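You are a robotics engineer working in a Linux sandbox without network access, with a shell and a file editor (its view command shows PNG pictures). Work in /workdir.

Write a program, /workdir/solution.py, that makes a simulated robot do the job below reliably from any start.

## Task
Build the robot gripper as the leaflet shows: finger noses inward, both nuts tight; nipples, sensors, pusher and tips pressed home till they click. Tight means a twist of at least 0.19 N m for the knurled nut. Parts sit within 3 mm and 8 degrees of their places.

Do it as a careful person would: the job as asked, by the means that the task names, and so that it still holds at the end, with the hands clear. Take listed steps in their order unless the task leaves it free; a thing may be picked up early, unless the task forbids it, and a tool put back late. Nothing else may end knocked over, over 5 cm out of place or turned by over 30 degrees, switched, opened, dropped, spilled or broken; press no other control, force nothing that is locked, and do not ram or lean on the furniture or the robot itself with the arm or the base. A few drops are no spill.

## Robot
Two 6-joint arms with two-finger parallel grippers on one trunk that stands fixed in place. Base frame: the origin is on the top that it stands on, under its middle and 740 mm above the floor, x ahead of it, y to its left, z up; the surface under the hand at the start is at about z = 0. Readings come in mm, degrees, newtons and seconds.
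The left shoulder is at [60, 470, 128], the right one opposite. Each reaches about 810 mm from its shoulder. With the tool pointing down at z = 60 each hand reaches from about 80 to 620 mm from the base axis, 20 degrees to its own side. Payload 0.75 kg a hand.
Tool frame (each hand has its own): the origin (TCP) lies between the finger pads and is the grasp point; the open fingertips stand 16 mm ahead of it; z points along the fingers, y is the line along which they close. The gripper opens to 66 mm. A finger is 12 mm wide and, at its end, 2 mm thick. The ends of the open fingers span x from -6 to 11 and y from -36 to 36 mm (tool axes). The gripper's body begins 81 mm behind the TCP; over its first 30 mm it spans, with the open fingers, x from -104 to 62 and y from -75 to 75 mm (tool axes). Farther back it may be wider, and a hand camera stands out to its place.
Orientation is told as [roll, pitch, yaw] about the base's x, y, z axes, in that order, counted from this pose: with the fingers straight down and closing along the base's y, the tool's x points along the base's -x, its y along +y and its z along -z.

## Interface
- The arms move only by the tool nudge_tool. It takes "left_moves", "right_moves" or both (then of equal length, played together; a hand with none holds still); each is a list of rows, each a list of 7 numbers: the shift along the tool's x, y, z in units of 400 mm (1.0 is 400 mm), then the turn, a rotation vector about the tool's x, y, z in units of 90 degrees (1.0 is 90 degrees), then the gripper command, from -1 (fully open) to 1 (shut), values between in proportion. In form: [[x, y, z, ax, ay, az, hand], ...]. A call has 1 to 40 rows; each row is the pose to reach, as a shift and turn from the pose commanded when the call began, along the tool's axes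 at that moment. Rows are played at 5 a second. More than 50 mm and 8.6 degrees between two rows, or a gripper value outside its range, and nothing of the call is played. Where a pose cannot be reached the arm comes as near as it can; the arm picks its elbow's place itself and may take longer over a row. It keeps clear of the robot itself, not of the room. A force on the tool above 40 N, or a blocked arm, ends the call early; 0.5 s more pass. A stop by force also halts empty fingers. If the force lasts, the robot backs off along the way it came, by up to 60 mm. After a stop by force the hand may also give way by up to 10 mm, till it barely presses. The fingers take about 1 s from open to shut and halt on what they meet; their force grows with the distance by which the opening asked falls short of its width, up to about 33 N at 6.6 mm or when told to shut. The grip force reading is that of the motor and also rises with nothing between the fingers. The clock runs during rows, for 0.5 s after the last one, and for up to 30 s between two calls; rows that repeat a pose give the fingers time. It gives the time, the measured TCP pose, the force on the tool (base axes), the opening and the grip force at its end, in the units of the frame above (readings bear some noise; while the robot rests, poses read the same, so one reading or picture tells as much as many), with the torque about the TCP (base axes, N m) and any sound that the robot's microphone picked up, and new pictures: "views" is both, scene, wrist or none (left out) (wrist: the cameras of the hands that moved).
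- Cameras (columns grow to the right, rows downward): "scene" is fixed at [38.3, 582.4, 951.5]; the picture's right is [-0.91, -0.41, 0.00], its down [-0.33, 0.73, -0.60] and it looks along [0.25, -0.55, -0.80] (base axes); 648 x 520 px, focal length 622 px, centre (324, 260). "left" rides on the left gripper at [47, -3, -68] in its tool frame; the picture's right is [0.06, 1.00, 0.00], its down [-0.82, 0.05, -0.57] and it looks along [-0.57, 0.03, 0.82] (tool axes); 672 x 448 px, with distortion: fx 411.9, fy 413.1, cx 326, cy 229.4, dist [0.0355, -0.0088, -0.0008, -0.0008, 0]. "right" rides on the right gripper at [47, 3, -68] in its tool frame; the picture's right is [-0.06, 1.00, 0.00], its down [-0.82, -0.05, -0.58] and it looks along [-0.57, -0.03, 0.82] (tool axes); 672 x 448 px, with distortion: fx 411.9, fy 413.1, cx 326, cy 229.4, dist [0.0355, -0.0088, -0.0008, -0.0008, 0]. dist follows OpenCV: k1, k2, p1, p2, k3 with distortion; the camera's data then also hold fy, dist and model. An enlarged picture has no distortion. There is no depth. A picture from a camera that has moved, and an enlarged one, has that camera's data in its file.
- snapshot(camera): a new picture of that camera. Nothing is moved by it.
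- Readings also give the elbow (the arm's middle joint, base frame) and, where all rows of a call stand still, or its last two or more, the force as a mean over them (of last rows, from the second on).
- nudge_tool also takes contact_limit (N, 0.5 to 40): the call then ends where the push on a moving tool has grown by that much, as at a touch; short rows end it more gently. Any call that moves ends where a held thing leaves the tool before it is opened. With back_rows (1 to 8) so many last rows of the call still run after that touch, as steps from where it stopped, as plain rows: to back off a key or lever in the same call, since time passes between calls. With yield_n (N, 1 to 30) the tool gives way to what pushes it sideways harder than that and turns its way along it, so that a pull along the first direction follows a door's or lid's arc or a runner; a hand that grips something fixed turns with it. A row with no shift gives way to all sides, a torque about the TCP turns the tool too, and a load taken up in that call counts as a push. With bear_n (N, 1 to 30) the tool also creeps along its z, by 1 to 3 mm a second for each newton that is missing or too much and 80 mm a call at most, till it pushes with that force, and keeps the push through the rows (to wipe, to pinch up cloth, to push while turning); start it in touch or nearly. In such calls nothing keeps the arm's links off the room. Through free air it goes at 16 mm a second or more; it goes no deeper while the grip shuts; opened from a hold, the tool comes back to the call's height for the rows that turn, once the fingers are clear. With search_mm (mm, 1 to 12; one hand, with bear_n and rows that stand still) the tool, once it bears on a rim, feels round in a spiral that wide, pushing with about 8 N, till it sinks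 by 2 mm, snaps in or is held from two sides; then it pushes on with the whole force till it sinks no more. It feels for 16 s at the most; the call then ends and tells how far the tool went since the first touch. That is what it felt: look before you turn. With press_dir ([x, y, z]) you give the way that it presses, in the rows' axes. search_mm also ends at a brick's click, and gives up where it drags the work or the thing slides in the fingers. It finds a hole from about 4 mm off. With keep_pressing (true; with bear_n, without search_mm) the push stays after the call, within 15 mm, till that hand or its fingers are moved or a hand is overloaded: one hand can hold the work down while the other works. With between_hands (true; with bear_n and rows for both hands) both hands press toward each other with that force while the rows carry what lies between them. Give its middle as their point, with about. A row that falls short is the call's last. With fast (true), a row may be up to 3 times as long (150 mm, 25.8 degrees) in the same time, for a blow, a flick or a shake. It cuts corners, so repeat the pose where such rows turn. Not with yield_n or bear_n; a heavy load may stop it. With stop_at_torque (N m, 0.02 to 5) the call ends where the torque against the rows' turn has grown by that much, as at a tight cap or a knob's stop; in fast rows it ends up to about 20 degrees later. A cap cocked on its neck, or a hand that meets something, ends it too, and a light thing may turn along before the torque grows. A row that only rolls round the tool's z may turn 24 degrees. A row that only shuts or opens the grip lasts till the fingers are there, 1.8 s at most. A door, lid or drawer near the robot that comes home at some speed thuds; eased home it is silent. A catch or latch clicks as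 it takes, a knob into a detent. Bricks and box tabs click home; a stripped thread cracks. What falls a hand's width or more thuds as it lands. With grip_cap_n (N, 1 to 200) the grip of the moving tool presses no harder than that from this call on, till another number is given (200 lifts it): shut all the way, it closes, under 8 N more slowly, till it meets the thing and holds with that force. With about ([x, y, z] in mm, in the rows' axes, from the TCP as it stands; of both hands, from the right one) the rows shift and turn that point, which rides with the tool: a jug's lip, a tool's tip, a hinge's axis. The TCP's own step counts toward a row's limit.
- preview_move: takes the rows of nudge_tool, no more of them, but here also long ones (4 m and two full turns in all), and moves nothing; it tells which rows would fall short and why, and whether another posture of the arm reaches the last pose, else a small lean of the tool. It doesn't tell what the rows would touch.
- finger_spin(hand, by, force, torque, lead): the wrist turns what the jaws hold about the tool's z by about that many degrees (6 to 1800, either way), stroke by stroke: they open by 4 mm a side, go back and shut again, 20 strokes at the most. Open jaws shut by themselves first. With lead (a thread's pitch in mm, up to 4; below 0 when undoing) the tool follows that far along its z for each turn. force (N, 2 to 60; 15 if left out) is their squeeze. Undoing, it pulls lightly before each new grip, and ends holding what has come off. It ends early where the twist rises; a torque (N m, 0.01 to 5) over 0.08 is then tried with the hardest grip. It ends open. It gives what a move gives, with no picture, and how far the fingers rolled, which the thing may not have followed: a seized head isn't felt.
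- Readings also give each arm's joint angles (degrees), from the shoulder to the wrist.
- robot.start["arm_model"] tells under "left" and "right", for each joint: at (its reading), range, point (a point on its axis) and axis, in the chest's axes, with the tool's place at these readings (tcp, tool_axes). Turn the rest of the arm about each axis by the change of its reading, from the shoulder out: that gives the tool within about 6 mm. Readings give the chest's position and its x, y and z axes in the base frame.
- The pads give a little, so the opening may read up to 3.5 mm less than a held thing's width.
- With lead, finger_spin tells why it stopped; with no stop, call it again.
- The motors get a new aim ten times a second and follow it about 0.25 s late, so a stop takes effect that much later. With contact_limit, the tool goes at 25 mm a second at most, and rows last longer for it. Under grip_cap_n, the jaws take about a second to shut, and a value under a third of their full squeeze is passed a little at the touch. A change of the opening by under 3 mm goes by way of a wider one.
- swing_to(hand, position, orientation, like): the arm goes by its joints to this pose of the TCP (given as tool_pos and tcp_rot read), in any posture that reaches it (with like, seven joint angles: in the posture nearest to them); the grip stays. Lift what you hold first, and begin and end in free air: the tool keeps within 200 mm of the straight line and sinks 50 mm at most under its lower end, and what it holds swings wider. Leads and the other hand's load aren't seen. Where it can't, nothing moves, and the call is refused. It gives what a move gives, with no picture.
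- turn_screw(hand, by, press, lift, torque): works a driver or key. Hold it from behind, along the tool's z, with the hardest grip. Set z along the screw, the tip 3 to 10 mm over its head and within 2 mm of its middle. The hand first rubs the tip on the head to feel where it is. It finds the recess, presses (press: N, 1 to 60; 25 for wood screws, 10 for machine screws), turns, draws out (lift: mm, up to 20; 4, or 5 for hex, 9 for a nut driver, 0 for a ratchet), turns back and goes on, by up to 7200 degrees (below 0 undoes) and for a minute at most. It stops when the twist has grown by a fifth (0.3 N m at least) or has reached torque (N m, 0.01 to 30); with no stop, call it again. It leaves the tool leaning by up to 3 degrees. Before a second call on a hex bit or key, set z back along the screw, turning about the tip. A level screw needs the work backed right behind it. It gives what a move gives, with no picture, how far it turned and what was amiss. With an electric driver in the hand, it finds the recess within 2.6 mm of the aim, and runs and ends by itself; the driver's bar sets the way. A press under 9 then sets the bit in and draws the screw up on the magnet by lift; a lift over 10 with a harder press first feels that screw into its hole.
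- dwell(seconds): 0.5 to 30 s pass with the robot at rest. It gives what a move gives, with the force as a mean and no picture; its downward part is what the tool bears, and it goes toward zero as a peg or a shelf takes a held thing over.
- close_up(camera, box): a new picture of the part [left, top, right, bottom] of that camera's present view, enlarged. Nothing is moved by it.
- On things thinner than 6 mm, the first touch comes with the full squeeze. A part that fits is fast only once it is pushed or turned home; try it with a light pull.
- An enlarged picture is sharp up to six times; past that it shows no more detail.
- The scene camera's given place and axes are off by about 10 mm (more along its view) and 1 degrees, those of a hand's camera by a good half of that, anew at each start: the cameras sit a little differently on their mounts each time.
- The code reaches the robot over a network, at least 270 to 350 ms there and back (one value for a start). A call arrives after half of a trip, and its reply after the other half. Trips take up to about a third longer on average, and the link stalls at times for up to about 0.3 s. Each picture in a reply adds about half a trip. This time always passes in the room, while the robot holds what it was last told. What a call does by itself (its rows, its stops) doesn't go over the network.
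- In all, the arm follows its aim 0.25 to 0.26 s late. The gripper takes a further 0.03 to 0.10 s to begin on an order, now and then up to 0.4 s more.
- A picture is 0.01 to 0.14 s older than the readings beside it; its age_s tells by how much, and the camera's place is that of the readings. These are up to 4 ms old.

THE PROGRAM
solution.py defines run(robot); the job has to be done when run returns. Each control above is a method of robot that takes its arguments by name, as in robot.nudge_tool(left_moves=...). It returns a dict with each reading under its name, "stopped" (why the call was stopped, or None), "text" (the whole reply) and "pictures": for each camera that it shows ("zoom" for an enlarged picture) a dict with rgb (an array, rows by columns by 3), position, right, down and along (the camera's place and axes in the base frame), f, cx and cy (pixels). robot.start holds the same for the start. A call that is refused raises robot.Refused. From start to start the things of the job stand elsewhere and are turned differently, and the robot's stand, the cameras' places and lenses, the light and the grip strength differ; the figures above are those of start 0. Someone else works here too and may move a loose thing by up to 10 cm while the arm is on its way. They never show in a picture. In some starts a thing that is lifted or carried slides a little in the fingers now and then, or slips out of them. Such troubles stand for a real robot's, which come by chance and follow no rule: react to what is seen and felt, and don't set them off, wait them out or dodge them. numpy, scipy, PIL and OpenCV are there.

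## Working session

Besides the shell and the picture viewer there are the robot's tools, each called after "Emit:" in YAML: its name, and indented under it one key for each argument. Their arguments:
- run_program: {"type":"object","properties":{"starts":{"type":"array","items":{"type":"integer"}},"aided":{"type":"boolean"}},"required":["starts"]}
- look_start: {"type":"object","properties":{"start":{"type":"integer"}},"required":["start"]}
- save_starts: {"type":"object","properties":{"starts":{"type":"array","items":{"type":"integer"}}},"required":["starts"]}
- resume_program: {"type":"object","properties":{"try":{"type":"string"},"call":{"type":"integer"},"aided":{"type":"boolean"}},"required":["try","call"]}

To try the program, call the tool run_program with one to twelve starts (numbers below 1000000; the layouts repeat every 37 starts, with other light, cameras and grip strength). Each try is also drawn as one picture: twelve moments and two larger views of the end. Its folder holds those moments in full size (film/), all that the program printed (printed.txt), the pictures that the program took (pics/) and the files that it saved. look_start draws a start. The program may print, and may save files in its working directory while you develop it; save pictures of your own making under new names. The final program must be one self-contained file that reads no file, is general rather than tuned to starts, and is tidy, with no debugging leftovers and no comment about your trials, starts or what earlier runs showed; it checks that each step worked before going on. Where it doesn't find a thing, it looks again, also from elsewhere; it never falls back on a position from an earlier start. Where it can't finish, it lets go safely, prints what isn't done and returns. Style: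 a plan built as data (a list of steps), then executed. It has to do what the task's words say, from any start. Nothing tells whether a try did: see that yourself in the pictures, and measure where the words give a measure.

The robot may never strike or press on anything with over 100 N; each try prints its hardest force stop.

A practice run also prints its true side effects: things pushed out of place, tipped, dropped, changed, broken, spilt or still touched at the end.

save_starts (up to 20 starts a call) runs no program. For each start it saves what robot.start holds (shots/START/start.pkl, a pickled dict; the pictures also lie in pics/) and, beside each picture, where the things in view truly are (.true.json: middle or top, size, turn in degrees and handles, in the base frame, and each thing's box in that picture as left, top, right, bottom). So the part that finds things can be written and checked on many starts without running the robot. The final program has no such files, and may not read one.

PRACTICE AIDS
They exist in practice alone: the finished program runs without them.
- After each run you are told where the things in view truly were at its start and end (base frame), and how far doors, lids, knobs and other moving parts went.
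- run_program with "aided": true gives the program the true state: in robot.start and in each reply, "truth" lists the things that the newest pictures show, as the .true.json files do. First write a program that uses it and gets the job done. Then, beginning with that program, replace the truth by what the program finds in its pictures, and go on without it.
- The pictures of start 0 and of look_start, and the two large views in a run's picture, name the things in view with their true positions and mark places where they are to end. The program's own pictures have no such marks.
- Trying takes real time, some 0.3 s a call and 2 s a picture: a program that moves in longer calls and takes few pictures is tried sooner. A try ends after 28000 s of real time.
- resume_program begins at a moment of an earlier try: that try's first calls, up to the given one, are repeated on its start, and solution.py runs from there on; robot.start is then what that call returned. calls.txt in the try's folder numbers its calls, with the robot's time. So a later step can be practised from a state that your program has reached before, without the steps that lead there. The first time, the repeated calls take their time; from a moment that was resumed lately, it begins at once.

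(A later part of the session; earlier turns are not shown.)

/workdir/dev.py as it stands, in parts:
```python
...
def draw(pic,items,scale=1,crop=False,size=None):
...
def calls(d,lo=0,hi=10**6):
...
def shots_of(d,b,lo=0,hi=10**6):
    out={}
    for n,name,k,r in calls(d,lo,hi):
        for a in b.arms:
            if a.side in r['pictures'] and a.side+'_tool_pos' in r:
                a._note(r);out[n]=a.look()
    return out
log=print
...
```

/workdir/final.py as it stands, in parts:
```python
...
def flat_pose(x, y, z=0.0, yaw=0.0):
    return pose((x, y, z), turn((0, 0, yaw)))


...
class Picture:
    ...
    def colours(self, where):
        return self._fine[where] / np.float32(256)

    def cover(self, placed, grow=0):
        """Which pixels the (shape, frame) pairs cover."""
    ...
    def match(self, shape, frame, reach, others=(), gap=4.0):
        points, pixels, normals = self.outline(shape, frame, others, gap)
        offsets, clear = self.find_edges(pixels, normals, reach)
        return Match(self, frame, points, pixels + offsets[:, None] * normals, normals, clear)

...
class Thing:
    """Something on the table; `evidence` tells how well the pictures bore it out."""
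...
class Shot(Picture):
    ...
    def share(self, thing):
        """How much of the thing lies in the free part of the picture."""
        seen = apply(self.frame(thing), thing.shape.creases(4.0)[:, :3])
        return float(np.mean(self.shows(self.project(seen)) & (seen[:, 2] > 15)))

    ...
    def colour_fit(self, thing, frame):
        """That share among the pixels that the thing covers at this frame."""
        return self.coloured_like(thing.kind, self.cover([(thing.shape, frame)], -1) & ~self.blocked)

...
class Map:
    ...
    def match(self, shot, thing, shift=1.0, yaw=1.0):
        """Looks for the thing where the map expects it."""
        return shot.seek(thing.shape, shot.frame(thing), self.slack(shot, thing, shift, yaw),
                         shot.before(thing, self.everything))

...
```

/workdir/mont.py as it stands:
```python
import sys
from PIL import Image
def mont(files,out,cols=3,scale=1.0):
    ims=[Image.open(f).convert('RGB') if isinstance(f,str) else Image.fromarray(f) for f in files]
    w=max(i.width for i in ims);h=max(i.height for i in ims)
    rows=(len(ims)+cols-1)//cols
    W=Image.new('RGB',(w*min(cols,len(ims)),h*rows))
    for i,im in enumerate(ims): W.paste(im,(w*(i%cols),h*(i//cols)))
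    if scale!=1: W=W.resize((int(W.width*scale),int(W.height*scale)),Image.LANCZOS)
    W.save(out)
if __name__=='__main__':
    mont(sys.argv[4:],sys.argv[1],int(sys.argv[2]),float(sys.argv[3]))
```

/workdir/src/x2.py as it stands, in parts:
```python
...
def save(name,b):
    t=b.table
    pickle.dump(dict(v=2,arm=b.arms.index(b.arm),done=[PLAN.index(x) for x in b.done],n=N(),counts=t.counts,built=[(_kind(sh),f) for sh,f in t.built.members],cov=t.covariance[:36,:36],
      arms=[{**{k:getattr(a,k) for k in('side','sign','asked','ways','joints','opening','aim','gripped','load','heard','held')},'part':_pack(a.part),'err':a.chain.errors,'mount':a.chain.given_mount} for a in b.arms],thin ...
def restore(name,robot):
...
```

```bash
cd /workdir && head -12 runs/057_start74/log.txt | cut -c1-250; sed -n '/STEP 9 /,$p' runs/057_start74/log.txt | cut -c1-200 | head -24; cat src/e_world.py | sed -n 42,368p
```

```text
SURVEY missing ['housing'] 82 [('cover', array([407., 274.]), 0.0), ('flange', array([289., -18.]), 0.0), ('rack', array([ 237., -246.]), 0.0), ('guide', array([210., 133.]), 0.0), ('sensor', array([ 278., -396.]), 2.4), ('pin', array([ 206., -359.])
=== STEP 0 draw_in flange try 1 call 63 t 49.6
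TRUE flange [ 74. -22. -25.1] 0 0.0 flange [291.0, -17.0, 37.0] -85.0
=== STEP 1 draw_in flange try 1 call 63 t 49.6
TRUE flange [-74. -22. -25.1] 0 0.0 flange [291.0, -17.0, 37.0] -85.0
=== STEP 2 mount sensor try 1 call 63 t 49.6
## 63 sensor 0 [ 321. -200.] right direct cost 3.5 lean 10 joints [ 46. 9. 119. 0. 42. -0.] [70. 37. 72. -1. 61. 6.]
66 TRUTH odd housing [135. 272. 12.] yaw -56.0 tilt 0
66 seen sensor 0.75 0.73 140 [ 0.57 0.48 0. 0.01 0.02 -0.03]
68 r at part miss [-0.5 0.6 -0.4] [-0.2 0.1 -0. ] F [0.8, 1.0, 2.6] open 28.0
69 r shut miss [-0.2 0.2 -1.4] [-0.1 -0.3 0.1] F [0.7, -1.5, 2.5] open 12.6
70 held 0.84 132 [-0.1 -0.44 0.53 -1.13 -0.24 0. ]
=== STEP 9 mount housing try 1 call 213 t 402.0
!! 213 no housing is there to be taken [312.1 -55.72 77.57] 402.0
=== STEP 9 mount housing try 2 call 213 t 402.0
forget finger [ 398. -143.] [0.78 0.22]
224 looked round ['housing', 'finger'] [('flange', array([289., -17.]), 0)]
226 TRUTH odd finger [ 405. -142. 24.] yaw -8.0 tilt 0
232 looked round ['housing'] [('flange', array([289., -17.]), 0)]
forget slide [386. -44.] [0.45 0.48]
242 looked round ['housing', 'slide'] [('flange', array([289., -17.]), 0)]
244 TRUTH odd slide [388. -42. 18.] yaw 88.0 tilt 0
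250 looked round ['housing', 'slide'] [('flange', array([289., -17.]), 0)]
259 looked round ['housing', 'slide'] [('flange', array([289., -17.]), 0)]
269 looked round ['housing', 'slide'] [('flange', array([289., -17.]), 0)]
277 looked round ['housing', 'slide'] [('flange', array([289., -17.]), 0)]
!! 277 no housing is there to be taken [418.36 438. 234. ] 598.2
=== STEP 9 mount housing try 3 call 277 t 598.2
285 looked round ['housing', 'slide'] [('flange', array([289., -17.]), 0)]
293 looked round ['housing', 'slide'] [('flange', array([289., -17.]), 0)]
forget flange [289. -17.] [0.4]
301 looked round ['flange', 'housing', 'slide'] []
303 TRUTH odd flange [291. -17. 37.] yaw -85.0 tilt 0
303 TRUTH odd pin [309. 27. 18.] yaw 76.0 tilt 0
303 TRUTH odd pin [316. -57. 18.] yaw 57.0 tilt 0
303 TRUTH odd ring [312. -15. 19.] yaw -119.0 tilt 0
class Shot(Picture):
    """A picture of a hand camera, with the readings that go with it."""

    def __init__(self, data, chain, joints, opening):
        super().__init__(data)
        self.chain, self.joints = chain, joints
        self.jaws = jaws_shape(opening)
        self.blocked = self.cover([(self.jaws, inverse(chain.mount))], 5)
        self.sightings = {}
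        self.refresh()

    def refresh(self):
        self.camera = self.chain.camera(self.joints)
        self.slopes = self.chain.camera_slopes(self.joints)

    def frame(self, thing):
        return inverse(self.camera) @ thing.place

    def ground(self, pixels, height=0.0):
        """Where the pixels' rays come down to this height."""
        rays = self.rays(pixels) @ self.camera[:3, :3].T
        return self.camera[:3, 3] + rays * (height - self.camera[2, 3]) / np.minimum(rays[..., 2:], -0.05)

    def share(self, thing):
        """How much of the thing lies in the free part of the picture."""
        seen = apply(self.frame(thing), thing.shape.creases(4.0)[:, :3])
        return float(np.mean(self.shows(self.project(seen)) & (seen[:, 2] > 15)))

    def before(self, thing, things):
        """The (shape, frame) pairs of the things that may hide some of this one."""
        ray = apply(self.frame(thing), thing.shape.middle)
        others = [(other.shape, self.frame(other)) for other in things if other is not thing]
        return [(shape, frame) for shape, frame in others
                if length(np.cross(unit(ray), apply(frame, shape.middle))) < shape.radius + thing.shape.radius]

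    @cached_property
    def grey(self):
        """The colour of the bare table."""
        return np.median(self.colours(~self.blocked)[::17], 0)

    def coloured_like(self, kind, mask):
        """The share of the masked pixels that have the colour of this kind of thing."""
        logs = np.log((self.colours(mask) + 8) / (self.grey + 8))
        tint = np.array(TINTS.get(kind, (0, 0)))
        alike = length(logs[:, :2] - logs[:, 1:] - tint) < 0.15 + 0.35 * length(tint)
        if kind in ("cover", "rack", "pusher"):
            alike &= logs[:, 1] > -0.1 if kind == "pusher" else logs[:, 1] < -0.2
        return alike.sum() / max(len(alike), 1)

    def colour_fit(self, thing, frame):
        """That share among the pixels that the thing covers at this frame."""
        return self.coloured_like(thing.kind, self.cover([(thing.shape, frame)], -1) & ~self.blocked)

    def blobs(self, things, gap):
        """The clusters of edges on the table that none of the things explains."""
        busy = (self.gradient[0] > 2.0) & ~self.blocked
        busy &= ~self.cover([(thing.shape, self.frame(thing)) for thing in things], 5)
        _, labels, stats, _ = cv2.connectedComponentsWithStats(busy.astype(np.uint8))
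        busy &= stats[labels, cv2.CC_STAT_AREA] > 10
        brush = cv2.getStructuringElement(cv2.MORPH_ELLIPSE, (gap, gap))
        count, labels = cv2.connectedComponents(cv2.dilate(busy.astype(np.uint8), brush))
        for label in range(1, count):
            mask = busy & (labels == label)
            pixels = np.argwhere(mask)[:, ::-1]
            points = self.ground(pixels, 15)
            slant = length(points - self.camera[:3, 3]) / self.camera[2, 3]
            usable = (slant < 1.75) & (abs(points[:, 0] - 320) < 400) & (abs(points[:, 1]) < 600)
            if usable.sum() > 40:
                spot, radius = cv2.minEnclosingCircle(points[usable, :2].astype(np.float32))
                whole = self.shows(np.argwhere(labels == label)[:, ::-1], 1).all()
                yield Blob(self, np.nonzero(mask), np.array(spot), radius, slant.mean() + (not whole))


@dataclass
class Blob:
    shot: Shot
    mask: tuple
    spot: np.ndarray
    radius: float
    awkwardness: float


class Map:
    """The places of the things and the errors of the arms, fitted to all sightings together."""

    def __init__(self, chains, fixtures):
        self.chains, self.fixtures = chains, fixtures
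        self.things, self.shots, self.jaw_sightings, self.failed_grasps = [], [], [], []
        self.counts = {**LARGE, **SMALL}
        self.built = SHAPES["flange"]
        self.adjust()

    def columns(self):
        sizes = [len(chain.errors) for chain in self.chains] + [3] * len(self.things)
        blocks = np.split(np.arange(sum(sizes)), np.cumsum(sizes)[:-1])
        return dict(zip(self.chains + self.things, blocks)), sum(sizes)

    def adjust(self, rounds=2):
        self.index, size = self.columns()
        for _ in range(rounds):
            stiffness, pull = np.eye(size) / 30 ** 2, np.zeros(size)
            for columns, slopes, weights, errors in self._terms():
                stiffness[np.ix_(columns, columns)] += slopes.T @ weights @ slopes
                pull[columns] += slopes.T @ weights @ errors
            self.covariance = np.linalg.inv(stiffness)
            step = self.covariance @ pull
            for chain in self.chains:
                chain.errors = chain.errors + step[self.index[chain]]
            for thing in self.things:
                x, y, yaw = step[self.index[thing]]
                thing.place = thing.place @ flat_pose(x, y, 0, yaw)
            for shot in self.shots:
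                shot.refresh()

    def _terms(self):
        for chain in self.chains:
            yield self.index[chain], np.eye(len(chain.errors)), np.diag(chain.DOUBTS ** -2), -chain.errors
        for chain, frame, weights in self.jaw_sightings:
            yield (self.index[chain][12:], -retell(inverse(chain.mount)), weights,
                   twist_between(inverse(chain.mount), frame))
        for shot in self.shots:
            if shot.sightings:
                yield self._shot_term(shot)

    def _shot_term(self, shot):
        things = list(shot.sightings)
        by_camera = np.vstack([-retell(shot.frame(thing)) for thing in things])
        errors = [twist_between(shot.frame(thing), shot.sightings[thing][0]) for thing in things]
        trust = [shot.sightings[thing][1] for thing in things]
        weights = block_diag(*trust)
        for _ in range(3):
            gain = np.linalg.solve(by_camera.T @ weights @ by_camera + np.linalg.inv(JITTER), by_camera.T @ weights)
            rests = errors - (by_camera @ gain @ np.ravel(errors)).reshape(-1, 6)
            reduced = weights - weights @ by_camera @ gain
            weights = block_diag(*(own / (1 + rest @ own @ rest / 30) for own, rest in zip(trust, rests)))
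        columns = np.concatenate([self.index[item] for item in [shot.chain] + things])
        slopes = np.c_[by_camera @ shot.slopes, np.kron(np.eye(len(things)), np.eye(6)[:, FLAT])]
        return columns, slopes, reduced, np.ravel(errors)

    def slack(self, shot, thing, shift=0.5, yaw=0.5):
        """The covariance of where the thing is expected in the shot, if it may be so far off."""
        by_camera = -retell(shot.frame(thing))
        columns, slopes = self.index[shot.chain], by_camera @ shot.slopes
        if thing in self.index:
            columns, slopes = np.r_[columns, self.index[thing]], np.c_[slopes, np.eye(6)[:, FLAT]]
        return (slopes @ self.covariance[np.ix_(columns, columns)] @ slopes.T
                + by_camera @ JITTER @ by_camera.T + spread(shift, shift, 0.1, 0.05, 0.05, yaw))

    def see_jaws(self, data, chain, opening):
        """Finds from the fingers' outline how the camera sits on its mount."""
        picture, shape = Picture(data), jaws_shape(opening)
        anchor = inverse(chain.mount)
        slack = retell(anchor) @ spread(*chain.DOUBTS[12:]) @ retell(anchor).T
        fits = []
        for depth in range(-15, 16, 5):
            frame = shifted(anchor, (0, 0, depth))
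            for _, shift in picture.likely_shifts(shape, frame, 70, 3, count=1):
                moved = shifted(frame, np.r_[shift * frame[2, 3] / picture.focal, 0])
                fits.append(picture.fit(shape, moved, slack, (14, 10, 6, 4, 2.5, 1.5), anchor=anchor))
        best = max(fits, key=lambda match: match.quality)
        if best.quality > 0.5:
            self.jaw_sightings.append((chain, *best.sighting()))
            self.adjust()

    @property
    def everything(self):
        return self.things + self.fixtures

    def match(self, shot, thing, shift=1.0, yaw=1.0):
        """Looks for the thing where the map expects it."""
        return shot.seek(thing.shape, shot.frame(thing), self.slack(shot, thing, shift, yaw),
                         shot.before(thing, self.everything))

    def sight(self, shot, thing):
        shot.sightings.pop(thing, None)
        if shot.share(thing) > (0.3 if thing.kind in LARGE else 0.7):
            found = self.match(shot, thing)
            if found.quality > 0.6 and (thing.kind in SMALL or shot.colour_fit(thing, found.frame) > 0.6):
                shot.sightings[thing] = found.sighting()
        return thing in shot.sightings

    def of_kind(self, kind):
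        return [thing for thing in self.things if thing.kind == kind]

    def missing(self, kinds):
        return [kind for kind in kinds if len(self.of_kind(kind)) < self.counts[kind]]

    def is_free(self, spot):
        point = np.array([[*spot, 5.0]])
        return all(thing.distances(point)[0] > 5 for thing in self.everything)

    def guess(self, blob, kind, shape):
        """The best match of this shape to the blob, or None if it is no such thing."""
        shot, mixed = blob.shot, len(shape.members) > 1
        if blob.radius < 0.35 * shape.radius or shot.coloured_like(kind, blob.mask) < 0.03:
            return None
        trial = Thing(kind, flat_pose(*blob.spot), shape)
        slack = self.slack(shot, trial, min(abs(blob.radius - shape.radius), 90) / 3 + 3, 10)
        yaws = 360 if abs(shape.rest[2, 2]) < 0.99 else SYMMETRY.get(kind, 0)
        match = shot.seek(shape, shot.frame(trial), slack, shot.before(trial, self.everything), yaws, 4)
        trial.place = shot.camera @ match.frame
        colour = shot.colour_fit(trial, match.frame)
        shown = shot.share(trial) * len(match.points) / (len(shot.outline(shape, match.frame)[0]) + 1)
        if kind in LARGE and not mixed:
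            likely = match.quality > 0.7 and match.weakest > 0.55 and colour > 0.65
        else:
            likely = match.quality > 0.55 and (mixed or colour > 0.4)
        log2('  large', kind, round(match.quality, 2), round(colour, 2), round(shown, 2)) if kind in LARGE and match.quality > 0.65 else 0
        if likely and shown > 0.65 and length(trial.spot - blob.spot) < blob.radius + 5:
            return match
        return None

    def discover_large(self, shot):
        for kind in self.missing(LARGE):
            shape = self.built if kind == "flange" else SHAPES[kind]
            for blob in shot.blobs(self.everything, 25):
                match = self.guess(blob, kind, shape)
                thing = match and Thing(kind, levelled(shot.camera @ match.frame), shape)
                if thing and gap_between(shape, thing.place, self.everything) > -4:
                    self.things.append(thing)
                    if shot in self.shots:
                        shot.sightings[thing] = match.sighting()
                        self.sight_everywhere(thing)
                    break

    def sight_everywhere(self, thing):
        self.adjust()
        for shot in sorted(self.shots, key=lambda shot: -shot.share(thing)):
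            if thing not in shot.sightings and self.sight(shot, thing):
                self.adjust()

    def identify(self, blob, forms, shots):
        """The thing that explains the blob best, judged in several shots; None if there is none."""
        options = []
        for kind, shape in forms:
            match = self.guess(blob, kind, shape)
            if match:
                thing = Thing(kind, levelled(blob.shot.camera @ match.frame), shape)
                views = [shot for shot in shots if shot is not blob.shot and shot.share(thing) > 0.9]
                views.sort(key=lambda shot: length(shot.camera[:2, 3] - thing.spot))
                matches = [self.match(shot, thing, 1, 2) for shot in views[:3]]
                matches = [match] + [view for view in matches if len(view.points) > 10]
                thing.evidence = np.mean([view.evidence for view in matches])
                log2('    ?', blob.spot.round(), round(blob.radius), kind, round(lean_of(shape.rest)), thing.spot.round(), round(thing.evidence, 1), [round(view.quality, 2) for view in matches])
                if np.mean([view.quality for view in matches]) > 0.58:
                    options.append(thing)
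        return max(options, key=lambda option: option.evidence, default=None)

    def discover_small(self, shots, forms):
        """Explains the blobs by these (kind, shape) pairs; of too many of a kind the best are kept."""
        blobs = [blob for shot in shots for blob in shot.blobs(self.everything, 9)]
        for blob in sorted(blobs, key=lambda blob: blob.awkwardness + blob.radius / 100):
            if blob.radius < 70 and self.is_free(blob.spot):
                thing = self.identify(blob, forms, shots)
                if thing and self.is_free(thing.spot):
                    self.things.append(thing)
        for kind in SMALL:
            for thing in sorted(self.of_kind(kind), key=lambda thing: -thing.evidence)[self.counts[kind]:]:
                self.things.remove(thing)

    def discover_missing(self, shots):
        for _ in range(2):
            forms = [(kind, shape) for kind in self.missing(SMALL) for shape in rests(kind)]
            if forms:
                self.discover_small(shots, forms)

    def calibrate(self):
        """Finds the large things, and by them the errors of the arms."""
        for shot in self.shots:
            self.discover_large(shot)
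        for thing in self.things:
            self.sight_everywhere(thing)

    def take_in(self, other):
        """Adds the map that one arm has made; the things that were known before tie the arms together."""
        self.shots += other.shots
        self.jaw_sightings += other.jaw_sightings
        for thing in other.things:
            twin = next(iter(self.of_kind(thing.kind)), thing)
            flip = flat_pose(0, 0, 0, 180 * round(yaw_of(inverse(thing.place) @ twin.place) / 180))
            apart = twist_between(thing.place @ flip, twin.place)
            for shot in other.shots:
                frame, weights = shot.sightings.pop(thing, (None, None))
                if frame is not None and length(apart[:3]) < 110 and length(apart[3:]) < 15:
                    shot.sightings[twin] = frame @ flip, retell(flip) @ weights @ retell(flip).T
            if twin is thing:
                self.things.append(thing)
        self.adjust(4)

    def study(self):
        """Completes the map: first the large things, then the small ones."""
        for thing in self.things:
            self.sight_everywhere(thing)
        for doubt in (25, 25, 6):
            self.refine_leaflet(doubt)
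        self.calibrate()
        self.discover_small(self.shots, [(kind, SHAPES[kind]) for kind in SMALL])
        self.discover_missing(self.shots)
        for shot, thing in itertools.product(self.shots, self.things):
            self.sight(shot, thing)
        self.adjust(3)
        self.shots = []

    def review(self, shots):
        """Forgets the things that these shots do not bear out, and looks in them for all that are missing."""
        for thing in list(self.things):
            views = [self.match(shot, thing) for shot in shots
                     if shot.share(thing) > (0.5 if thing.kind in LARGE else 0.9)]
            qualities = [view.quality for view in views if len(view.points) > 15]
            if qualities and np.mean(qualities) < 0.5:
                log('    forget', thing.kind, thing.spot.round(), np.round(qualities, 2))
                self.things.remove(thing)
        for shot in shots:
            self.discover_large(shot)
        self.discover_missing(shots)

    def refine_leaflet(self, doubt):
        """Moves the leaflet to the place near by that the shots together bear out best."""
        leaflet = self.fixtures[-1]
        views = sorted(self.shots, key=lambda shot: -shot.share(leaflet))[:10]
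        wide, close = spread(doubt, doubt, 0.5, 0.1, 0.1, 1.5), spread(1, 1, 0.3, 0.1, 0.1, 0.2)

        def support(place):
            return sum(shot.fit(leaflet.shape, inverse(shot.camera) @ place, close, (5, 2)).evidence for shot in views)

        leaflet.place = max((levelled(shot.camera @ shot.seek(leaflet.shape, shot.frame(leaflet), wide).frame)
                             for shot in views), key=support)
```

```bash
cd /workdir && grep -n "forget" runs/057_start56/log.txt | head; head -1 runs/057_start56/log.txt | grep -o "('pusher'[^)]*)[^)]*)"; grep "pusher" runs/057_start56/log2.txt | grep "33[0-9]\. -22" | head; grep large runs/057_start74/log2.txt | grep housing | head -8; cat > q.py <<'E'
from dev import *
b=restore('runs/057_start74/s63.pkl',None)
S=shots_of('057_start74',b,0,63)
th=Thing('housing',flat_pose(134,272,0,-56))
best=sorted(S,key=lambda n:-S[n].share(th))[:6]
ims=[]
for n in best:
    s=S[n];m=b.table.match(s,th,3,3)
    mask=s.cover([(th.shape,m.frame)],-1)&~s.blocked
    logs=np.log((s.colours(mask)+8)/(s.grey+8))
    print(n,round(s.share(th),2),round(m.quality,2),round(m.weakest,2),round(s.colour_fit(th,m.frame),2),s.grey,np.median(s.colours(mask),0),np.percentile(logs[:,:2]-logs[:,1:],[15,50,85],axis=0).T.ravel())
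    ims.append(cv2.resize(draw(s,[(th.shape,m.frame)]),None,fx=.75,fy=.75))
Image.fromarray(np.vstack([np.hstack(ims[:3]),np.hstack(ims[3:])])).save('/tmp/a.png')
E
python3 q.py
```

```text
('pusher', array([ 331., -224.]), 1.3)
? [ 333. -222.] 17 pusher 0 [ 334. -224.] 0.9 [0.58, 0.54, 0.52, 0.5]
? [ 331. -221.] 16 pusher 0 [ 333. -223.] 1.1 [0.64, 0.54, 0.5, 0.52]
? [ 329. -223.] 16 pusher 0 [ 333. -224.] 1.1 [0.7, 0.54, 0.52, 0.5]
? [ 334. -227.] 15 pusher 0 [ 336. -226.] 0.9 [0.58, 0.54, 0.52, 0.5]
? [ 332. -227.] 17 pusher 0 [ 332. -225.] 1.0 [0.61, 0.54, 0.5, 0.52]
? [ 332. -217.] 15 pusher 0 [ 333. -223.] 1.0 [0.64, 0.54, 0.52, 0.5]
? [ 332. -225.] 15 pusher 180 [ 332. -225.] 1.3 [0.64, 0.6, 0.6, 0.6]
large housing 0.89 0.32 0.34
large housing 0.65 0.07 0.49
large housing 0.79 0.46 0.99
large housing 0.8 0.19 0.98
large housing 0.88 0.22 0.76
large housing 0.67 0.0 0.71
large housing 0.66 0.07 0.48
large housing 0.78 0.47 0.99
28 1.0 0.77 0.73 0.46 [254.12 254.2  254.18] [254.13 254.05 148.12] [-0.    0.    0.02  0.3   0.49  0.71]
30 0.98 0.8 0.71 0.19 [254.24 254.26 254.24] [253.98 253.9  177.38] [-0.    0.    0.11  0.21  0.32  0.58]
32 0.76 0.87 0.77 0.22 [254.01 254.06 254.04] [253.86 253.7  196.21] [-0.    0.    0.14  0.15  0.23  0.66]
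22 0.44 0.86 0.82 0.07 [254.16 254.18 254.11] [254.25 254.22 230.32] [-0.    0.    0.01  0.06  0.09  0.27]
6 0.34 0.88 0.74 0.32 [254.16 254.17 254.13] [252.94 252.45 198.52] [-0.    0.    0.15  0.11  0.17  0.7 ]
54 0.26 0.96 0.91 0.97 [155.03 156.3  165.67] [186.65 164.29  58.74] [0.11 0.12 0.16 0.95 1.1  1.23]
```

View /tmp/a.png

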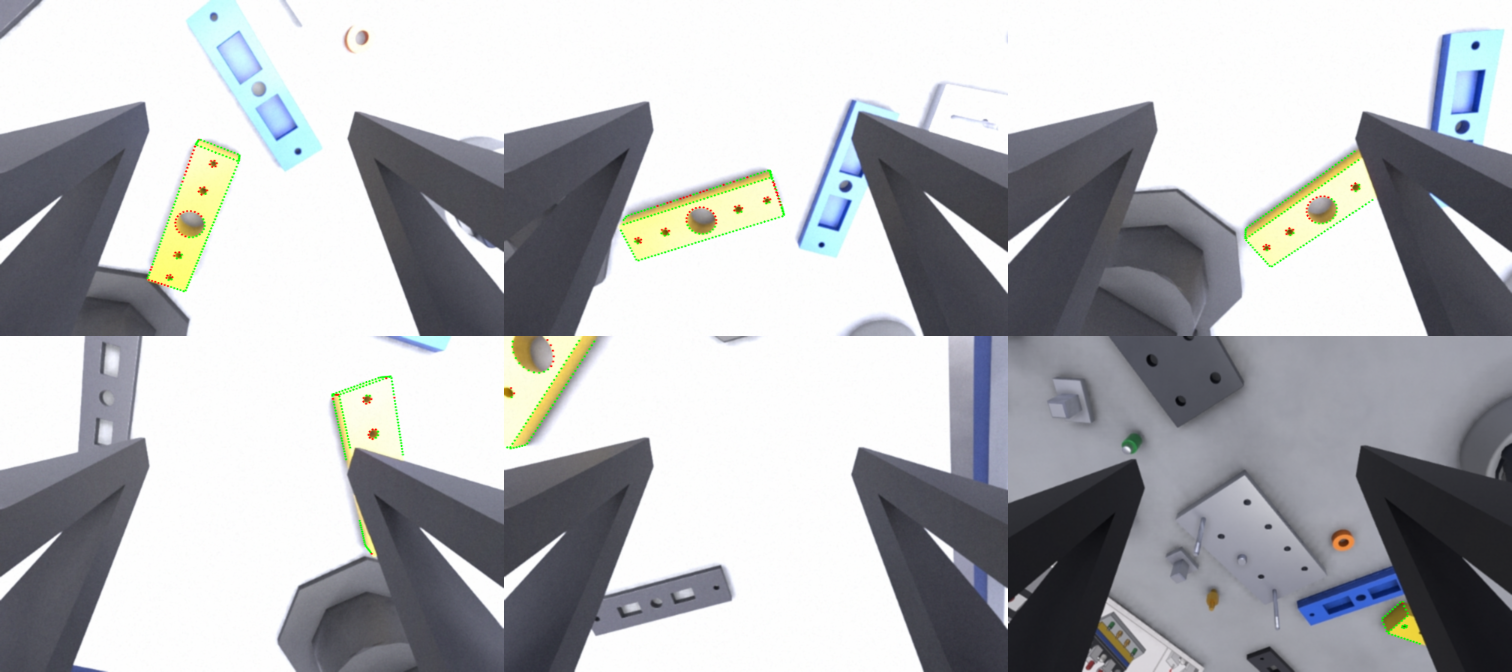

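```bash
cd /workdir && cat src/c_view.py; sed -n 1,30p src/e_world.py; cat src/g_survey.py
```

```text
# ---------------------------------------------------------------- pictures

def camera_pose(data):
    axes = Rotation.from_matrix(np.transpose([data["right"], data["down"], data["along"]]))
    return pose(data["position"], axes.as_matrix())


class Picture:
    """One picture with its lens; all points are in the camera's frame."""

    def __init__(self, data):
        self.focal = np.array([data["f"], data.get("fy", data["f"])], float)
        self.centre = np.array([data["cx"], data["cy"]], float) - 0.5
        self.dist = np.array(data.get("dist", np.zeros(5)), float)
        self._fine = cv2.GaussianBlur(np.asarray(data["rgb"]).astype(np.uint16) * 256, (7, 7), 0.7)
        self.size = np.array(self._fine.shape[1::-1])
        steps = length(self.smooth[::3, 2:] - self.smooth[::3, :-2]) / 2
        self.grain = float(np.median(steps)) + 0.35
        self.blocked = np.zeros(self.size[::-1], bool)
        self._ridges = {}

    @property
    def smooth(self):
        return self._fine / np.float32(256)

    def _bend(self, flat):
        k1, k2, p1, p2 = self.dist[:4]
        x, y = flat[..., 0], flat[..., 1]
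        r2 = np.minimum(x * x + y * y, 1.5)
        radial = k1 * r2 + k2 * r2 * r2
        return np.stack([x * radial + 2 * p1 * x * y + p2 * (r2 + 2 * x * x),
                         y * radial + 2 * p2 * x * y + p1 * (r2 + 2 * y * y)], -1)

    def project(self, points):
        flat = points[..., :2] / np.maximum(points[..., 2:], 1.0)
        return (flat + self._bend(flat.clip(-1.2, 1.2))) * self.focal + self.centre

    def rays(self, pixels):
        bent = (np.asarray(pixels, float) - self.centre) / self.focal
        flat = bent - self._bend(bent - self._bend(bent))
        return np.concatenate([flat, np.ones(flat.shape[:-1] + (1,))], -1)

    def shows(self, pixels, margin=3):
        inside = ((pixels >= margin) & (pixels <= self.size - 1 - margin)).all(-1)
        cells = np.clip(pixels.round().astype(int), 0, self.size - 1)
        return inside & ~self.blocked[cells[..., 1], cells[..., 0]]

    def sample(self, pixels):
        pixels = pixels.astype(np.float32)
        return cv2.remap(self._fine, pixels[..., 0], pixels[..., 1], cv2.INTER_LINEAR,
                         borderMode=cv2.BORDER_REPLICATE) / np.float32(256)

    def colours(self, where):
        return self._fine[where] / np.float32(256)

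    def cover(self, placed, grow=0):
        """Which pixels the (shape, frame) pairs cover."""
        mask = np.zeros(self.size[::-1], np.uint8)
        for shape, frame in placed:
            for solid in shape.solids:
                seen = apply(frame, solid)
                if seen[:, 2].max() > 5:
                    corners = self.project(seen).clip(-3e4, 3e4).round().astype(np.int32)
                    cv2.fillConvexPoly(mask, cv2.convexHull(corners), 1)
        brush = cv2.getStructuringElement(cv2.MORPH_ELLIPSE, (2 * abs(grow) + 1,) * 2)
        return (cv2.dilate if grow > 0 else cv2.erode)(mask, brush) > 0

    def outline(self, shape, frame, others=(), gap=4.0):
        """The shape's visible edge points (own frame), their pixels and their normals there."""
        distance = max(length(apply(frame, shape.middle)), 60)
        points, ways = shape.edges(inverse(frame)[:3, 3], gap * distance / self.focal[0])
        seen = apply(frame, points)
        pixels = self.project(seen)
        along = self.project(seen + 0.1 * ways @ frame[:3, :3].T) - pixels
        keep = self.shows(pixels) & (seen[:, 2] > 15)
        keep &= length(along) > 0.02 * self.focal[0] / np.maximum(seen[:, 2], 15)
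        for other, other_frame in [(shape, frame), *others]:
            if keep.any():
                back = inverse(other_frame)
                keep[keep] = ~other.hides(apply(back, seen[keep]), back[:3, 3])
        return points[keep], pixels[keep], unit(along[keep])[:, ::-1] * (1, -1)

    def find_edges(self, pixels, normals, reach):
        """For each pixel: how far along its normal the likeliest edge lies, and how clear it is."""
        if not len(pixels):
            return np.zeros(0), np.zeros(0)
        steps = np.arange(-np.ceil(reach) - 2, np.ceil(reach) + 2.1, 0.5)
        line = pixels[:, None] + steps[:, None] * normals[:, None]
        aside = normals[:, None, ::-1] * (1.3, -1.3)
        profile = (self.sample(line - aside) + self.sample(line) + self.sample(line + aside)) / 3
        slope = length(profile[:, 4:] - profile[:, :-4] + profile[:, 3:-1] - profile[:, 1:-3]) / 3
        before, middle, after, steps = slope[:, :-2], slope[:, 1:-1], slope[:, 2:], steps[3:-3]
        clear = np.maximum(middle / self.grain - 1.0, 0)
        clear = np.where((middle >= before) & (middle > after), clear / (clear + 2.0), 0)
        best = (clear * np.exp(-(steps / reach) ** 2)).argmax(1)
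        pick = np.arange(len(pixels)), best
        bend = np.minimum(before[pick] - 2 * middle[pick] + after[pick], -1e-6)
        fine = np.clip(0.25 * (before[pick] - after[pick]) / bend, -0.3, 0.3)
        return steps[best] + fine, clear[pick]

    @cached_property
    def gradient(self):
        """How sharp an edge each pixel lies on (in grains), and the angle of its normal."""
        dx = cv2.Sobel(self.smooth, -1, 1, 0, scale=1 / 8)
        dy = cv2.Sobel(self.smooth, -1, 0, 1, scale=1 / 8)
        broad = np.hypot(*(length(cv2.GaussianBlur(d, (0, 0), 4)) for d in (dx, dy)))
        even = cv2.GaussianBlur((dx * dx - dy * dy).sum(2), (0, 0), 0.8)
        odd = cv2.GaussianBlur(2 * (dx * dy).sum(2), (0, 0), 0.8)
        return np.float16([(np.hypot(even, odd) ** 0.5 - broad) / self.grain, np.arctan2(odd, even) / 2])

    def ridges(self, scale):
        """For eight directions, a shrunken map of where an edge of that direction is near."""
        if scale not in self._ridges:
            strength, angle = np.float32(self.gradient)
            clear = np.maximum(strength - 0.8, 0) * ~self.blocked
            clear = clear / (clear + 1.0)
            maps = []
            for index in range(8):
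                layer = clear * np.maximum(np.cos(2 * angle - np.float32(index * np.pi / 4)), 0) ** 2
                layer = cv2.GaussianBlur(layer, (0, 0), 0.7)
                layer = cv2.dilate(layer, np.ones((2 * scale - 1,) * 2))[::scale, ::scale]
                maps.append(cv2.GaussianBlur(layer, (0, 0), 0.7))
            maps = np.array(maps)
            self._ridges[scale] = np.int8((120 * (maps - 0.5 * np.roll(maps, 4, 0))).round())
        return self._ridges[scale]

    def likely_shifts(self, shape, frame, radius, scale=1, others=(), count=3):
        """The best (score, pixel shift) pairs for laying the shape's edges on the picture's."""
        _, pixels, normals = self.outline(shape, frame, others, 2.0 + scale)
        if len(pixels) < 8:
            return []
        skip = len(pixels) // 250 + 1
        pixels, normals = pixels[::skip], normals[::skip]
        span = int(min(radius, 200) / scale) + 1
        cells = (pixels / scale).round().astype(int)
        low, high = cells.min(0) - span, cells.max(0) + span + 1
        maps = self.ridges(scale)
        window = np.zeros((8, *(high - low)[::-1]), np.float32)
        part = maps[:, max(low[1], 0):high[1], max(low[0], 0):high[0]]
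        left, top = np.maximum(-low, 0)
        window[:, top:top + part.shape[1], left:left + part.shape[2]] = part
        layers = (np.arctan2(normals[:, 1], normals[:, 0]) * 8 / np.pi).round().astype(int) % 8
        side = 2 * span + 1
        score = sum(window[layer, y:y + side, x:x + side]
                    for layer, (x, y) in zip(layers, cells - span - low)) / len(cells)
        rows, columns = np.nonzero(score >= cv2.dilate(score, np.ones((5, 5))))
        order = np.argsort(-score[rows, columns])[:count]
        return [(float(score[rows[i], columns[i]]), scale * (np.array([columns[i], rows[i]]) - span))
                for i in order]

    def swung(self, frame, point, shift):
        """The frame turned about the camera so that its point moves by so many pixels."""
        seen = apply(frame, point)
        pixel = self.project(seen).clip(0, self.size)
        return pose(rotation=turn_onto(unit(self.rays(pixel)), unit(self.rays(pixel + shift)))) @ frame

    def match(self, shape, frame, reach, others=(), gap=4.0):
        points, pixels, normals = self.outline(shape, frame, others, gap)
        offsets, clear = self.find_edges(pixels, normals, reach)
        return Match(self, frame, points, pixels + offsets[:, None] * normals, normals, clear)

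    def fit(self, shape, frame, slack, reaches=(6, 4, 2.5, 1.5), others=(), anchor=None):
        """Lays the shape on the picture's edges; slack is the covariance of the anchor."""
        anchor = frame if anchor is None else anchor
        hold = np.linalg.inv(slack)
        for reach in reaches:
            match = self.match(shape, frame, reach, others)
            if len(match.points) < 6:
                break
            for _ in range(3):
                stiffness, pull = match.equations(frame, reach)
                frame = nudged(frame, np.linalg.solve(
                    stiffness + hold, pull - hold @ twist_between(anchor, frame)))
        return self.match(shape, frame, 1.5, others)

    def seek(self, shape, frame, slack, others=(), yaws=None, tries=2):
        """The best match of the shape within three deviations of where it is expected."""
        zoom = self.focal[0] / max(apply(frame, shape.middle)[2], 60)
        radius = 3 * np.sqrt(np.linalg.eigvalsh(slack[:3, :3])[-1]) * zoom
        scale = int(np.clip(min(radius / 12, shape.radius * zoom / 20), 1, 4))
        step = np.degrees((2 + 2 * scale) / (shape.radius * zoom))
        span = min(2.5 * np.sqrt(slack[5, 5]), 180) if yaws is None else yaws / 2
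        count = 0 if shape.is_round else round(span / step)
        guesses = []
        for yaw in np.arange(-count, count + 1) * step:
            turned = frame @ flat_pose(0, 0, 0, yaw)
            guesses += [(score, turned, shift)
                        for score, shift in self.likely_shifts(shape, turned, radius, scale, others, 2)]
        best = self.fit(shape, frame, slack, (3, 2, 1.5), others)
        for _, turned, shift in sorted(guesses, key=lambda guess: -guess[0])[:tries]:
            reaches = (12, 8, 5, 3, 2, 1.5)[4 - scale:]
            match = self.fit(shape, self.swung(turned, shape.middle, shift), slack, reaches, others, turned)
            best = max(best, match, key=lambda option: option.evidence)
        return best


@dataclass
class Match:
    """Edge points of a shape laid at a frame, each paired with an edge of the picture."""
    picture: Picture
    frame: np.ndarray
    points: np.ndarray
    found: np.ndarray
    normals: np.ndarray
    clear: np.ndarray

    def errors(self, frame):
        pixels = self.picture.project(apply(frame, self.points))
        return ((self.found - pixels) * self.normals).sum(1)

    def equations(self, frame, reach):
        """Normal equations for a twist of the shape along its own axes."""
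        seen = apply(frame, self.points)
        across = self.normals * self.picture.focal / seen[:, 2:]
        push = np.c_[across, -(across * seen[:, :2]).sum(1) / seen[:, 2]] @ frame[:3, :3]
        slopes = np.c_[push, np.cross(self.points, push) * RAD]
        errors = self.errors(frame)
        scatter = 0.2 + 0.25 * reach
        weights = self.clear / (1 + (errors / scatter) ** 2) ** 1.5 / (1.5 * scatter) ** 2
        return slopes.T @ (slopes * weights[:, None]), slopes.T @ (weights * errors)

    def sighting(self):
        """The frame that the picture alone tells, and how firmly it tells each of six ways."""
        stiffness, pull = self.equations(self.frame, 1.5)
        return nudged(self.frame, np.linalg.solve(stiffness + 0.1 * np.eye(6), pull)), stiffness

    @cached_property
    def scores(self):
        near = np.exp(-0.5 * (self.errors(self.frame) / 0.9) ** 2)
        return np.minimum(self.clear / 0.35, 1) * near

    @property
    def quality(self):
        """The share of the expected edges that the picture bears out."""
        return float(np.mean(self.scores)) if len(self.points) >= 6 else 0.0

    @property
    def weakest(self):
        """That share among the edges of the direction that fits worst."""
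        weights = (self.normals @ polygon(1, 12)[:6].T) ** 4
        return float(np.min((self.scores @ weights + 4 * self.quality) / (weights.sum(0) + 4)))

    @property
    def evidence(self):
        return (self.quality - 0.4) * np.sqrt(len(self.points))


# ---------------------------------------------------------------- the map of the table

JITTER = spread(0.3, 0.3, 0.3, 0.1, 0.1, 0.1)
FLAT = [0, 1, 5]


@dataclass(eq=False)
class Thing:
    """Something on the table; `evidence` tells how well the pictures bore it out."""
    kind: str
    place: np.ndarray
    shape: Shape = None
    evidence: float = 0.0

    def __post_init__(self):
        self.shape = self.shape or SHAPES[self.kind]

    @property
    def body(self):
        return self.place @ self.shape.rest

    @property
    def spot(self):
        return self.place[:2, 3]

    def distances(self, points):
        return self.shape.distances(apply(inverse(self.place), points))



SURVEY = [(180, 15, 0, -15), (300, -5, 30, -15), (360, 5, 0, 0), (360, 25, -30, -15), (420, 35, 30, -15),
          (420, 35, -30, -15), (440, 48, -60, 10), (420, 55, -30, -15), (300, 45, -150, -15),
          (300, 65, 0, 0), (470, 65, 120, -15), (360, 65, 150, -15), (300, 45, 120, -15),
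          (240, 35, 150, -15)]
PARKED = (200, 0)


def find_leaflet(data):
    """The leaflet as the scene camera shows it."""
    picture, shape, camera = Picture(data), SHAPES["leaflet"], camera_pose(data)
    best = max((picture.seek(shape, inverse(camera) @ flat_pose(x, y), spread(25, 25, 10, 1, 1, 4))
                for x in (470, 560, 650) for y in (-200, -100, 0, 100, 200, 300)),
               key=lambda match: match.evidence)
    place = camera @ best.frame
    ray = place[:3, 3] - camera[:3, 3]
    return Thing("leaflet", levelled(shifted(place, -ray * place[2, 3] / ray[2])))


def survey(robot, arms):
    """Looks the table over with each arm in turn, and makes the map."""
    for arm in arms:
        arm.swing(arm.polar(*PARKED))
    fixtures = [Thing("trunk", pose())] + [Thing("mount", flat_pose(*arm.chain.shoulder[:2])) for arm in arms]
    fixtures.append(find_leaflet(robot.snapshot(camera="scene")["pictures"]["scene"]))
    table = Map([arm.chain for arm in arms], fixtures)
    for arm in arms:
        half = Map([arm.chain], fixtures)
        half.see_jaws(robot.snapshot(camera=arm.side)["pictures"][arm.side], arm.chain, arm.opening)
        for view in SURVEY:
            arm.swing(arm.polar(*view))
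            half.shots.append(arm.look())
        arm.swing(arm.polar(*PARKED))
        half.calibrate()
        table.take_in(half)
    table.study()
    return table
```

```bash
cd /workdir && cat > q.py <<'E'
from dev import *
seen=set();out=[]
for d in sorted(glob.glob('runs/0[345]*_start*'),reverse=True):
    s=int(d.split('start')[1].split('_')[0])
    if s in seen or not os.path.exists(d+'/s63.pkl'): continue
    seen.add(s)
    g={'left':[],'right':[],'scene':[]}
    for n,name,k,r in calls(d[5:],0,63):
        for side,p in r['pictures'].items():
            g[side].append(np.median(p['rgb'][::4,250:420:4,1]))
    out.append((s,*[int(np.median(g[k])) for k in g]))
print(sorted(out))
print([(n,side[0],int(np.median(p['rgb'][::4,250:420:4,1])),int(np.median(p['rgb'][400:,:60,1]))) for n,name,k,r in calls('057_start74',0,450)[::3] for side,p in r['pictures'].items()])
E
python3 q.py; ls runs/057_start74/pics | head -20; ls shots | tr '\n' ' '
```

```text
[(0, 149, 157, 135), (1, 150, 163, 149), (2, 170, 177, 158), (3, 161, 173, 164), (4, 143, 156, 141), (5, 173, 170, 161), (6, 151, 146, 158), (7, 216, 168, 160), (8, 156, 150, 142), (9, 179, 190, 178), (10, 152, 148, 154), (11, 167, 185, 187), (12, 186, 175, 163), (13, 151, 174, 157), (14, 182, 206, 194), (15, 162, 163, 172), (16, 151, 158, 137), (17, 163, 171, 161), (18, 145, 160, 146), (19, 172, 171, 167), (20, 182, 179, 167), (21, 148, 162, 142), (22, 177, 191, 166), (23, 177, 190, 151), (24, 171, 178, 158), (25, 140, 154, 150), (26, 180, 184, 181), (37, 176, 151, 180), (38, 177, 163, 143), (39, 154, 175, 147), (40, 133, 163, 150), (41, 144, 166, 138), (42, 165, 175, 147), (43, 150, 149, 152), (44, 155, 143, 149), (45, 133, 137, 155), (46, 196, 186, 200), (47, 175, 144, 148), (48, 163, 176, 186), (49, 163, 171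, 159), (50, 171, 170, 159), (51, 160, 160, 146), (52, 163, 174, 180), (53, 151, 158, 137), (54, 174, 172, 160), (55, 186, 208, 177), (56, 133, 160, 136), (57, 147, 165, 181), (58, 159, 182, 137), (59, 158, 173, 160), (60, 171, 151, 140), (61, 177, 158, 159), (62, 153, 163, 150), (63, 149, 167, 148), (74, 255, 157, 139)]
[(4, 'l', 255, 63), (10, 'l', 255, 62), (16, 'l', 254, 71), (22, 'l', 255, 79), (28, 'l', 255, 73), (34, 'r', 157, 29), (40, 'r', 137, 26), (46, 'r', 150, 40), (52, 'r', 142, 24), (58, 'r', 164, 28), (70, 'r', 131, 38), (73, 'r', 124, 39), (79, 'r', 83, 41), (82, 'r', 129, 24), (85, 'r', 154, 31), (100, 'r', 134, 24), (112, 'l', 253, 60), (124, 'r', 143, 26), (151, 'r', 137, 28), (166, 'r', 147, 28), (205, 'r', 103, 43), (226, 'r', 155, 33), (232, 'r', 158, 42), (235, 'l', 255, 61), (244, 'r', 153, 23), (250, 'r', 165, 29), (253, 'l', 254, 67), (259, 'l', 255, 55), (262, 'r', 153, 26), (271, 'l', 255, 72), (277, 'l', 255, 63), (283, 'l', 255, 74), (289, 'l', 253, 71), (295, 'l', 254, 50), (301, 'l', 254, 68), (310, 'r', 157, 31), (316, 'r', 167, 26), (322, 'r', 153, 29), (328, 'r', 166, 31), (334, 'r', 158, 27), (340, 'r', 157, 27), (346, 'r', 153, 29), (352, 'r', 165, 36), (358, 'r', 156, 31), (367, 'l', 254, 54), (373, 'l', 254, 67), (379, 'l', 255, 70), (385, 'l', 255, 69), (391, 'l', 255, 65), (397, 'l', 255, 78), (403, 'l', 255, 72), (409, 'l', 254, 59), (415, 'l', 255, 62), (424, 'r', 134, 22), (430, 'r', 164, 28), (436, 'r', 160, 30), (442, 'r', 159, 30), (448, 'r', 162, 29)]
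000_left.json
000_left.png
000_right.json
000_right.png
000_scene.json
000_scene.png
003_scene.json
003_scene.png
004_left.json
004_left.png
006_left.json
006_left.png
009_left.json
009_left.png
011_left.json
011_left.png
014_left.json
014_left.png
016_left.json
016_left.png
0 1 10 11 12 13 14 15 16 17 18 19 2 23 24 25 3 4 5 6 7 8 9 
```

```bash
cd /workdir && python3 - <<'E'
from PIL import Image
import numpy as np,glob
fs=['runs/057_start74/pics/000_left.png','start0/pics/000_left.png',glob.glob('runs/053_start37/pics/000_left.png')[0],'runs/046_start7/pics/000_left.png','runs/057_start74/pics/000_scene.png','runs/057_start55/pics/000_right.png']
ims=[np.array(Image.open(f).convert('RGB').resize((448,300))) for f in fs]
Image.fromarray(np.vstack([np.hstack(ims[:3]),np.hstack(ims[3:])])).save('/tmp/a.png')
for f,i in zip(fs,ims): print(f,i.mean().round(),np.percentile(i.mean(2),[50,75,90,99]))
seen=set();o=[]
for d in sorted(glob.glob('runs/05*_start*'),reverse=True):
    s=int(d.split('start')[1].split('_')[0])
    if s in seen: continue
    seen.add(s)
    try: o.append((s,*[int(np.array(Image.open(f'{d}/pics/000_{k}.png').convert('L')).mean()) for k in ('left','right')]))
    except Exception: pass
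print(sorted(o))
E
cat runs/057_start74/pics/004_left.json
```

```text
runs/057_start74/pics/000_left.png 198.0 [253.33333333 254.66666667 255.         255.        ]
start0/pics/000_left.png 107.0 [137.66666667 150.         159.33333333 169.        ]
runs/053_start37/pics/000_left.png 138.0 [179.         187.66666667 197.         206.33333333]
runs/046_start7/pics/000_left.png 169.0 [212.         226.66666667 239.         250.66666667]
runs/057_start74/pics/000_scene.png 128.0 [142.         155.33333333 161.33333333 194.66666667]
runs/057_start55/pics/000_right.png 144.0 [177.33333333 193.33333333 221.33333333 243.        ]
[(12, 134, 134), (20, 119, 135), (21, 101, 115), (22, 122, 155), (23, 133, 151), (24, 127, 139), (25, 100, 118), (26, 141, 153), (37, 135, 124), (38, 139, 112), (39, 110, 125), (40, 90, 125), (42, 123, 131), (43, 94, 115), (44, 115, 101), (45, 91, 98), (46, 134, 140), (47, 133, 112), (48, 129, 129), (49, 119, 131), (50, 117, 134), (51, 106, 120), (52, 126, 132), (53, 110, 123), (54, 119, 146), (55, 134, 142), (56, 98, 130), (57, 111, 140), (58, 103, 138), (59, 115, 142), (60, 133, 121), (61, 134, 120), (62, 115, 121), (63, 108, 131), (74, 196, 112)]
{"position": [212.8, 466.9, 303.6], "right": [-0.0594, 0.9983, 0.0009], "down": [0.8189, 0.0483, 0.5719], "along": [0.5708, 0.0347, -0.8203], "f": 411.9, "cx": 326.0, "cy": 229.4, "fy": 413.1, "dist": [0.0355, -0.0088, -0.0008, -0.0008, 0], "model": "radial", "age_s": 0.019}
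```

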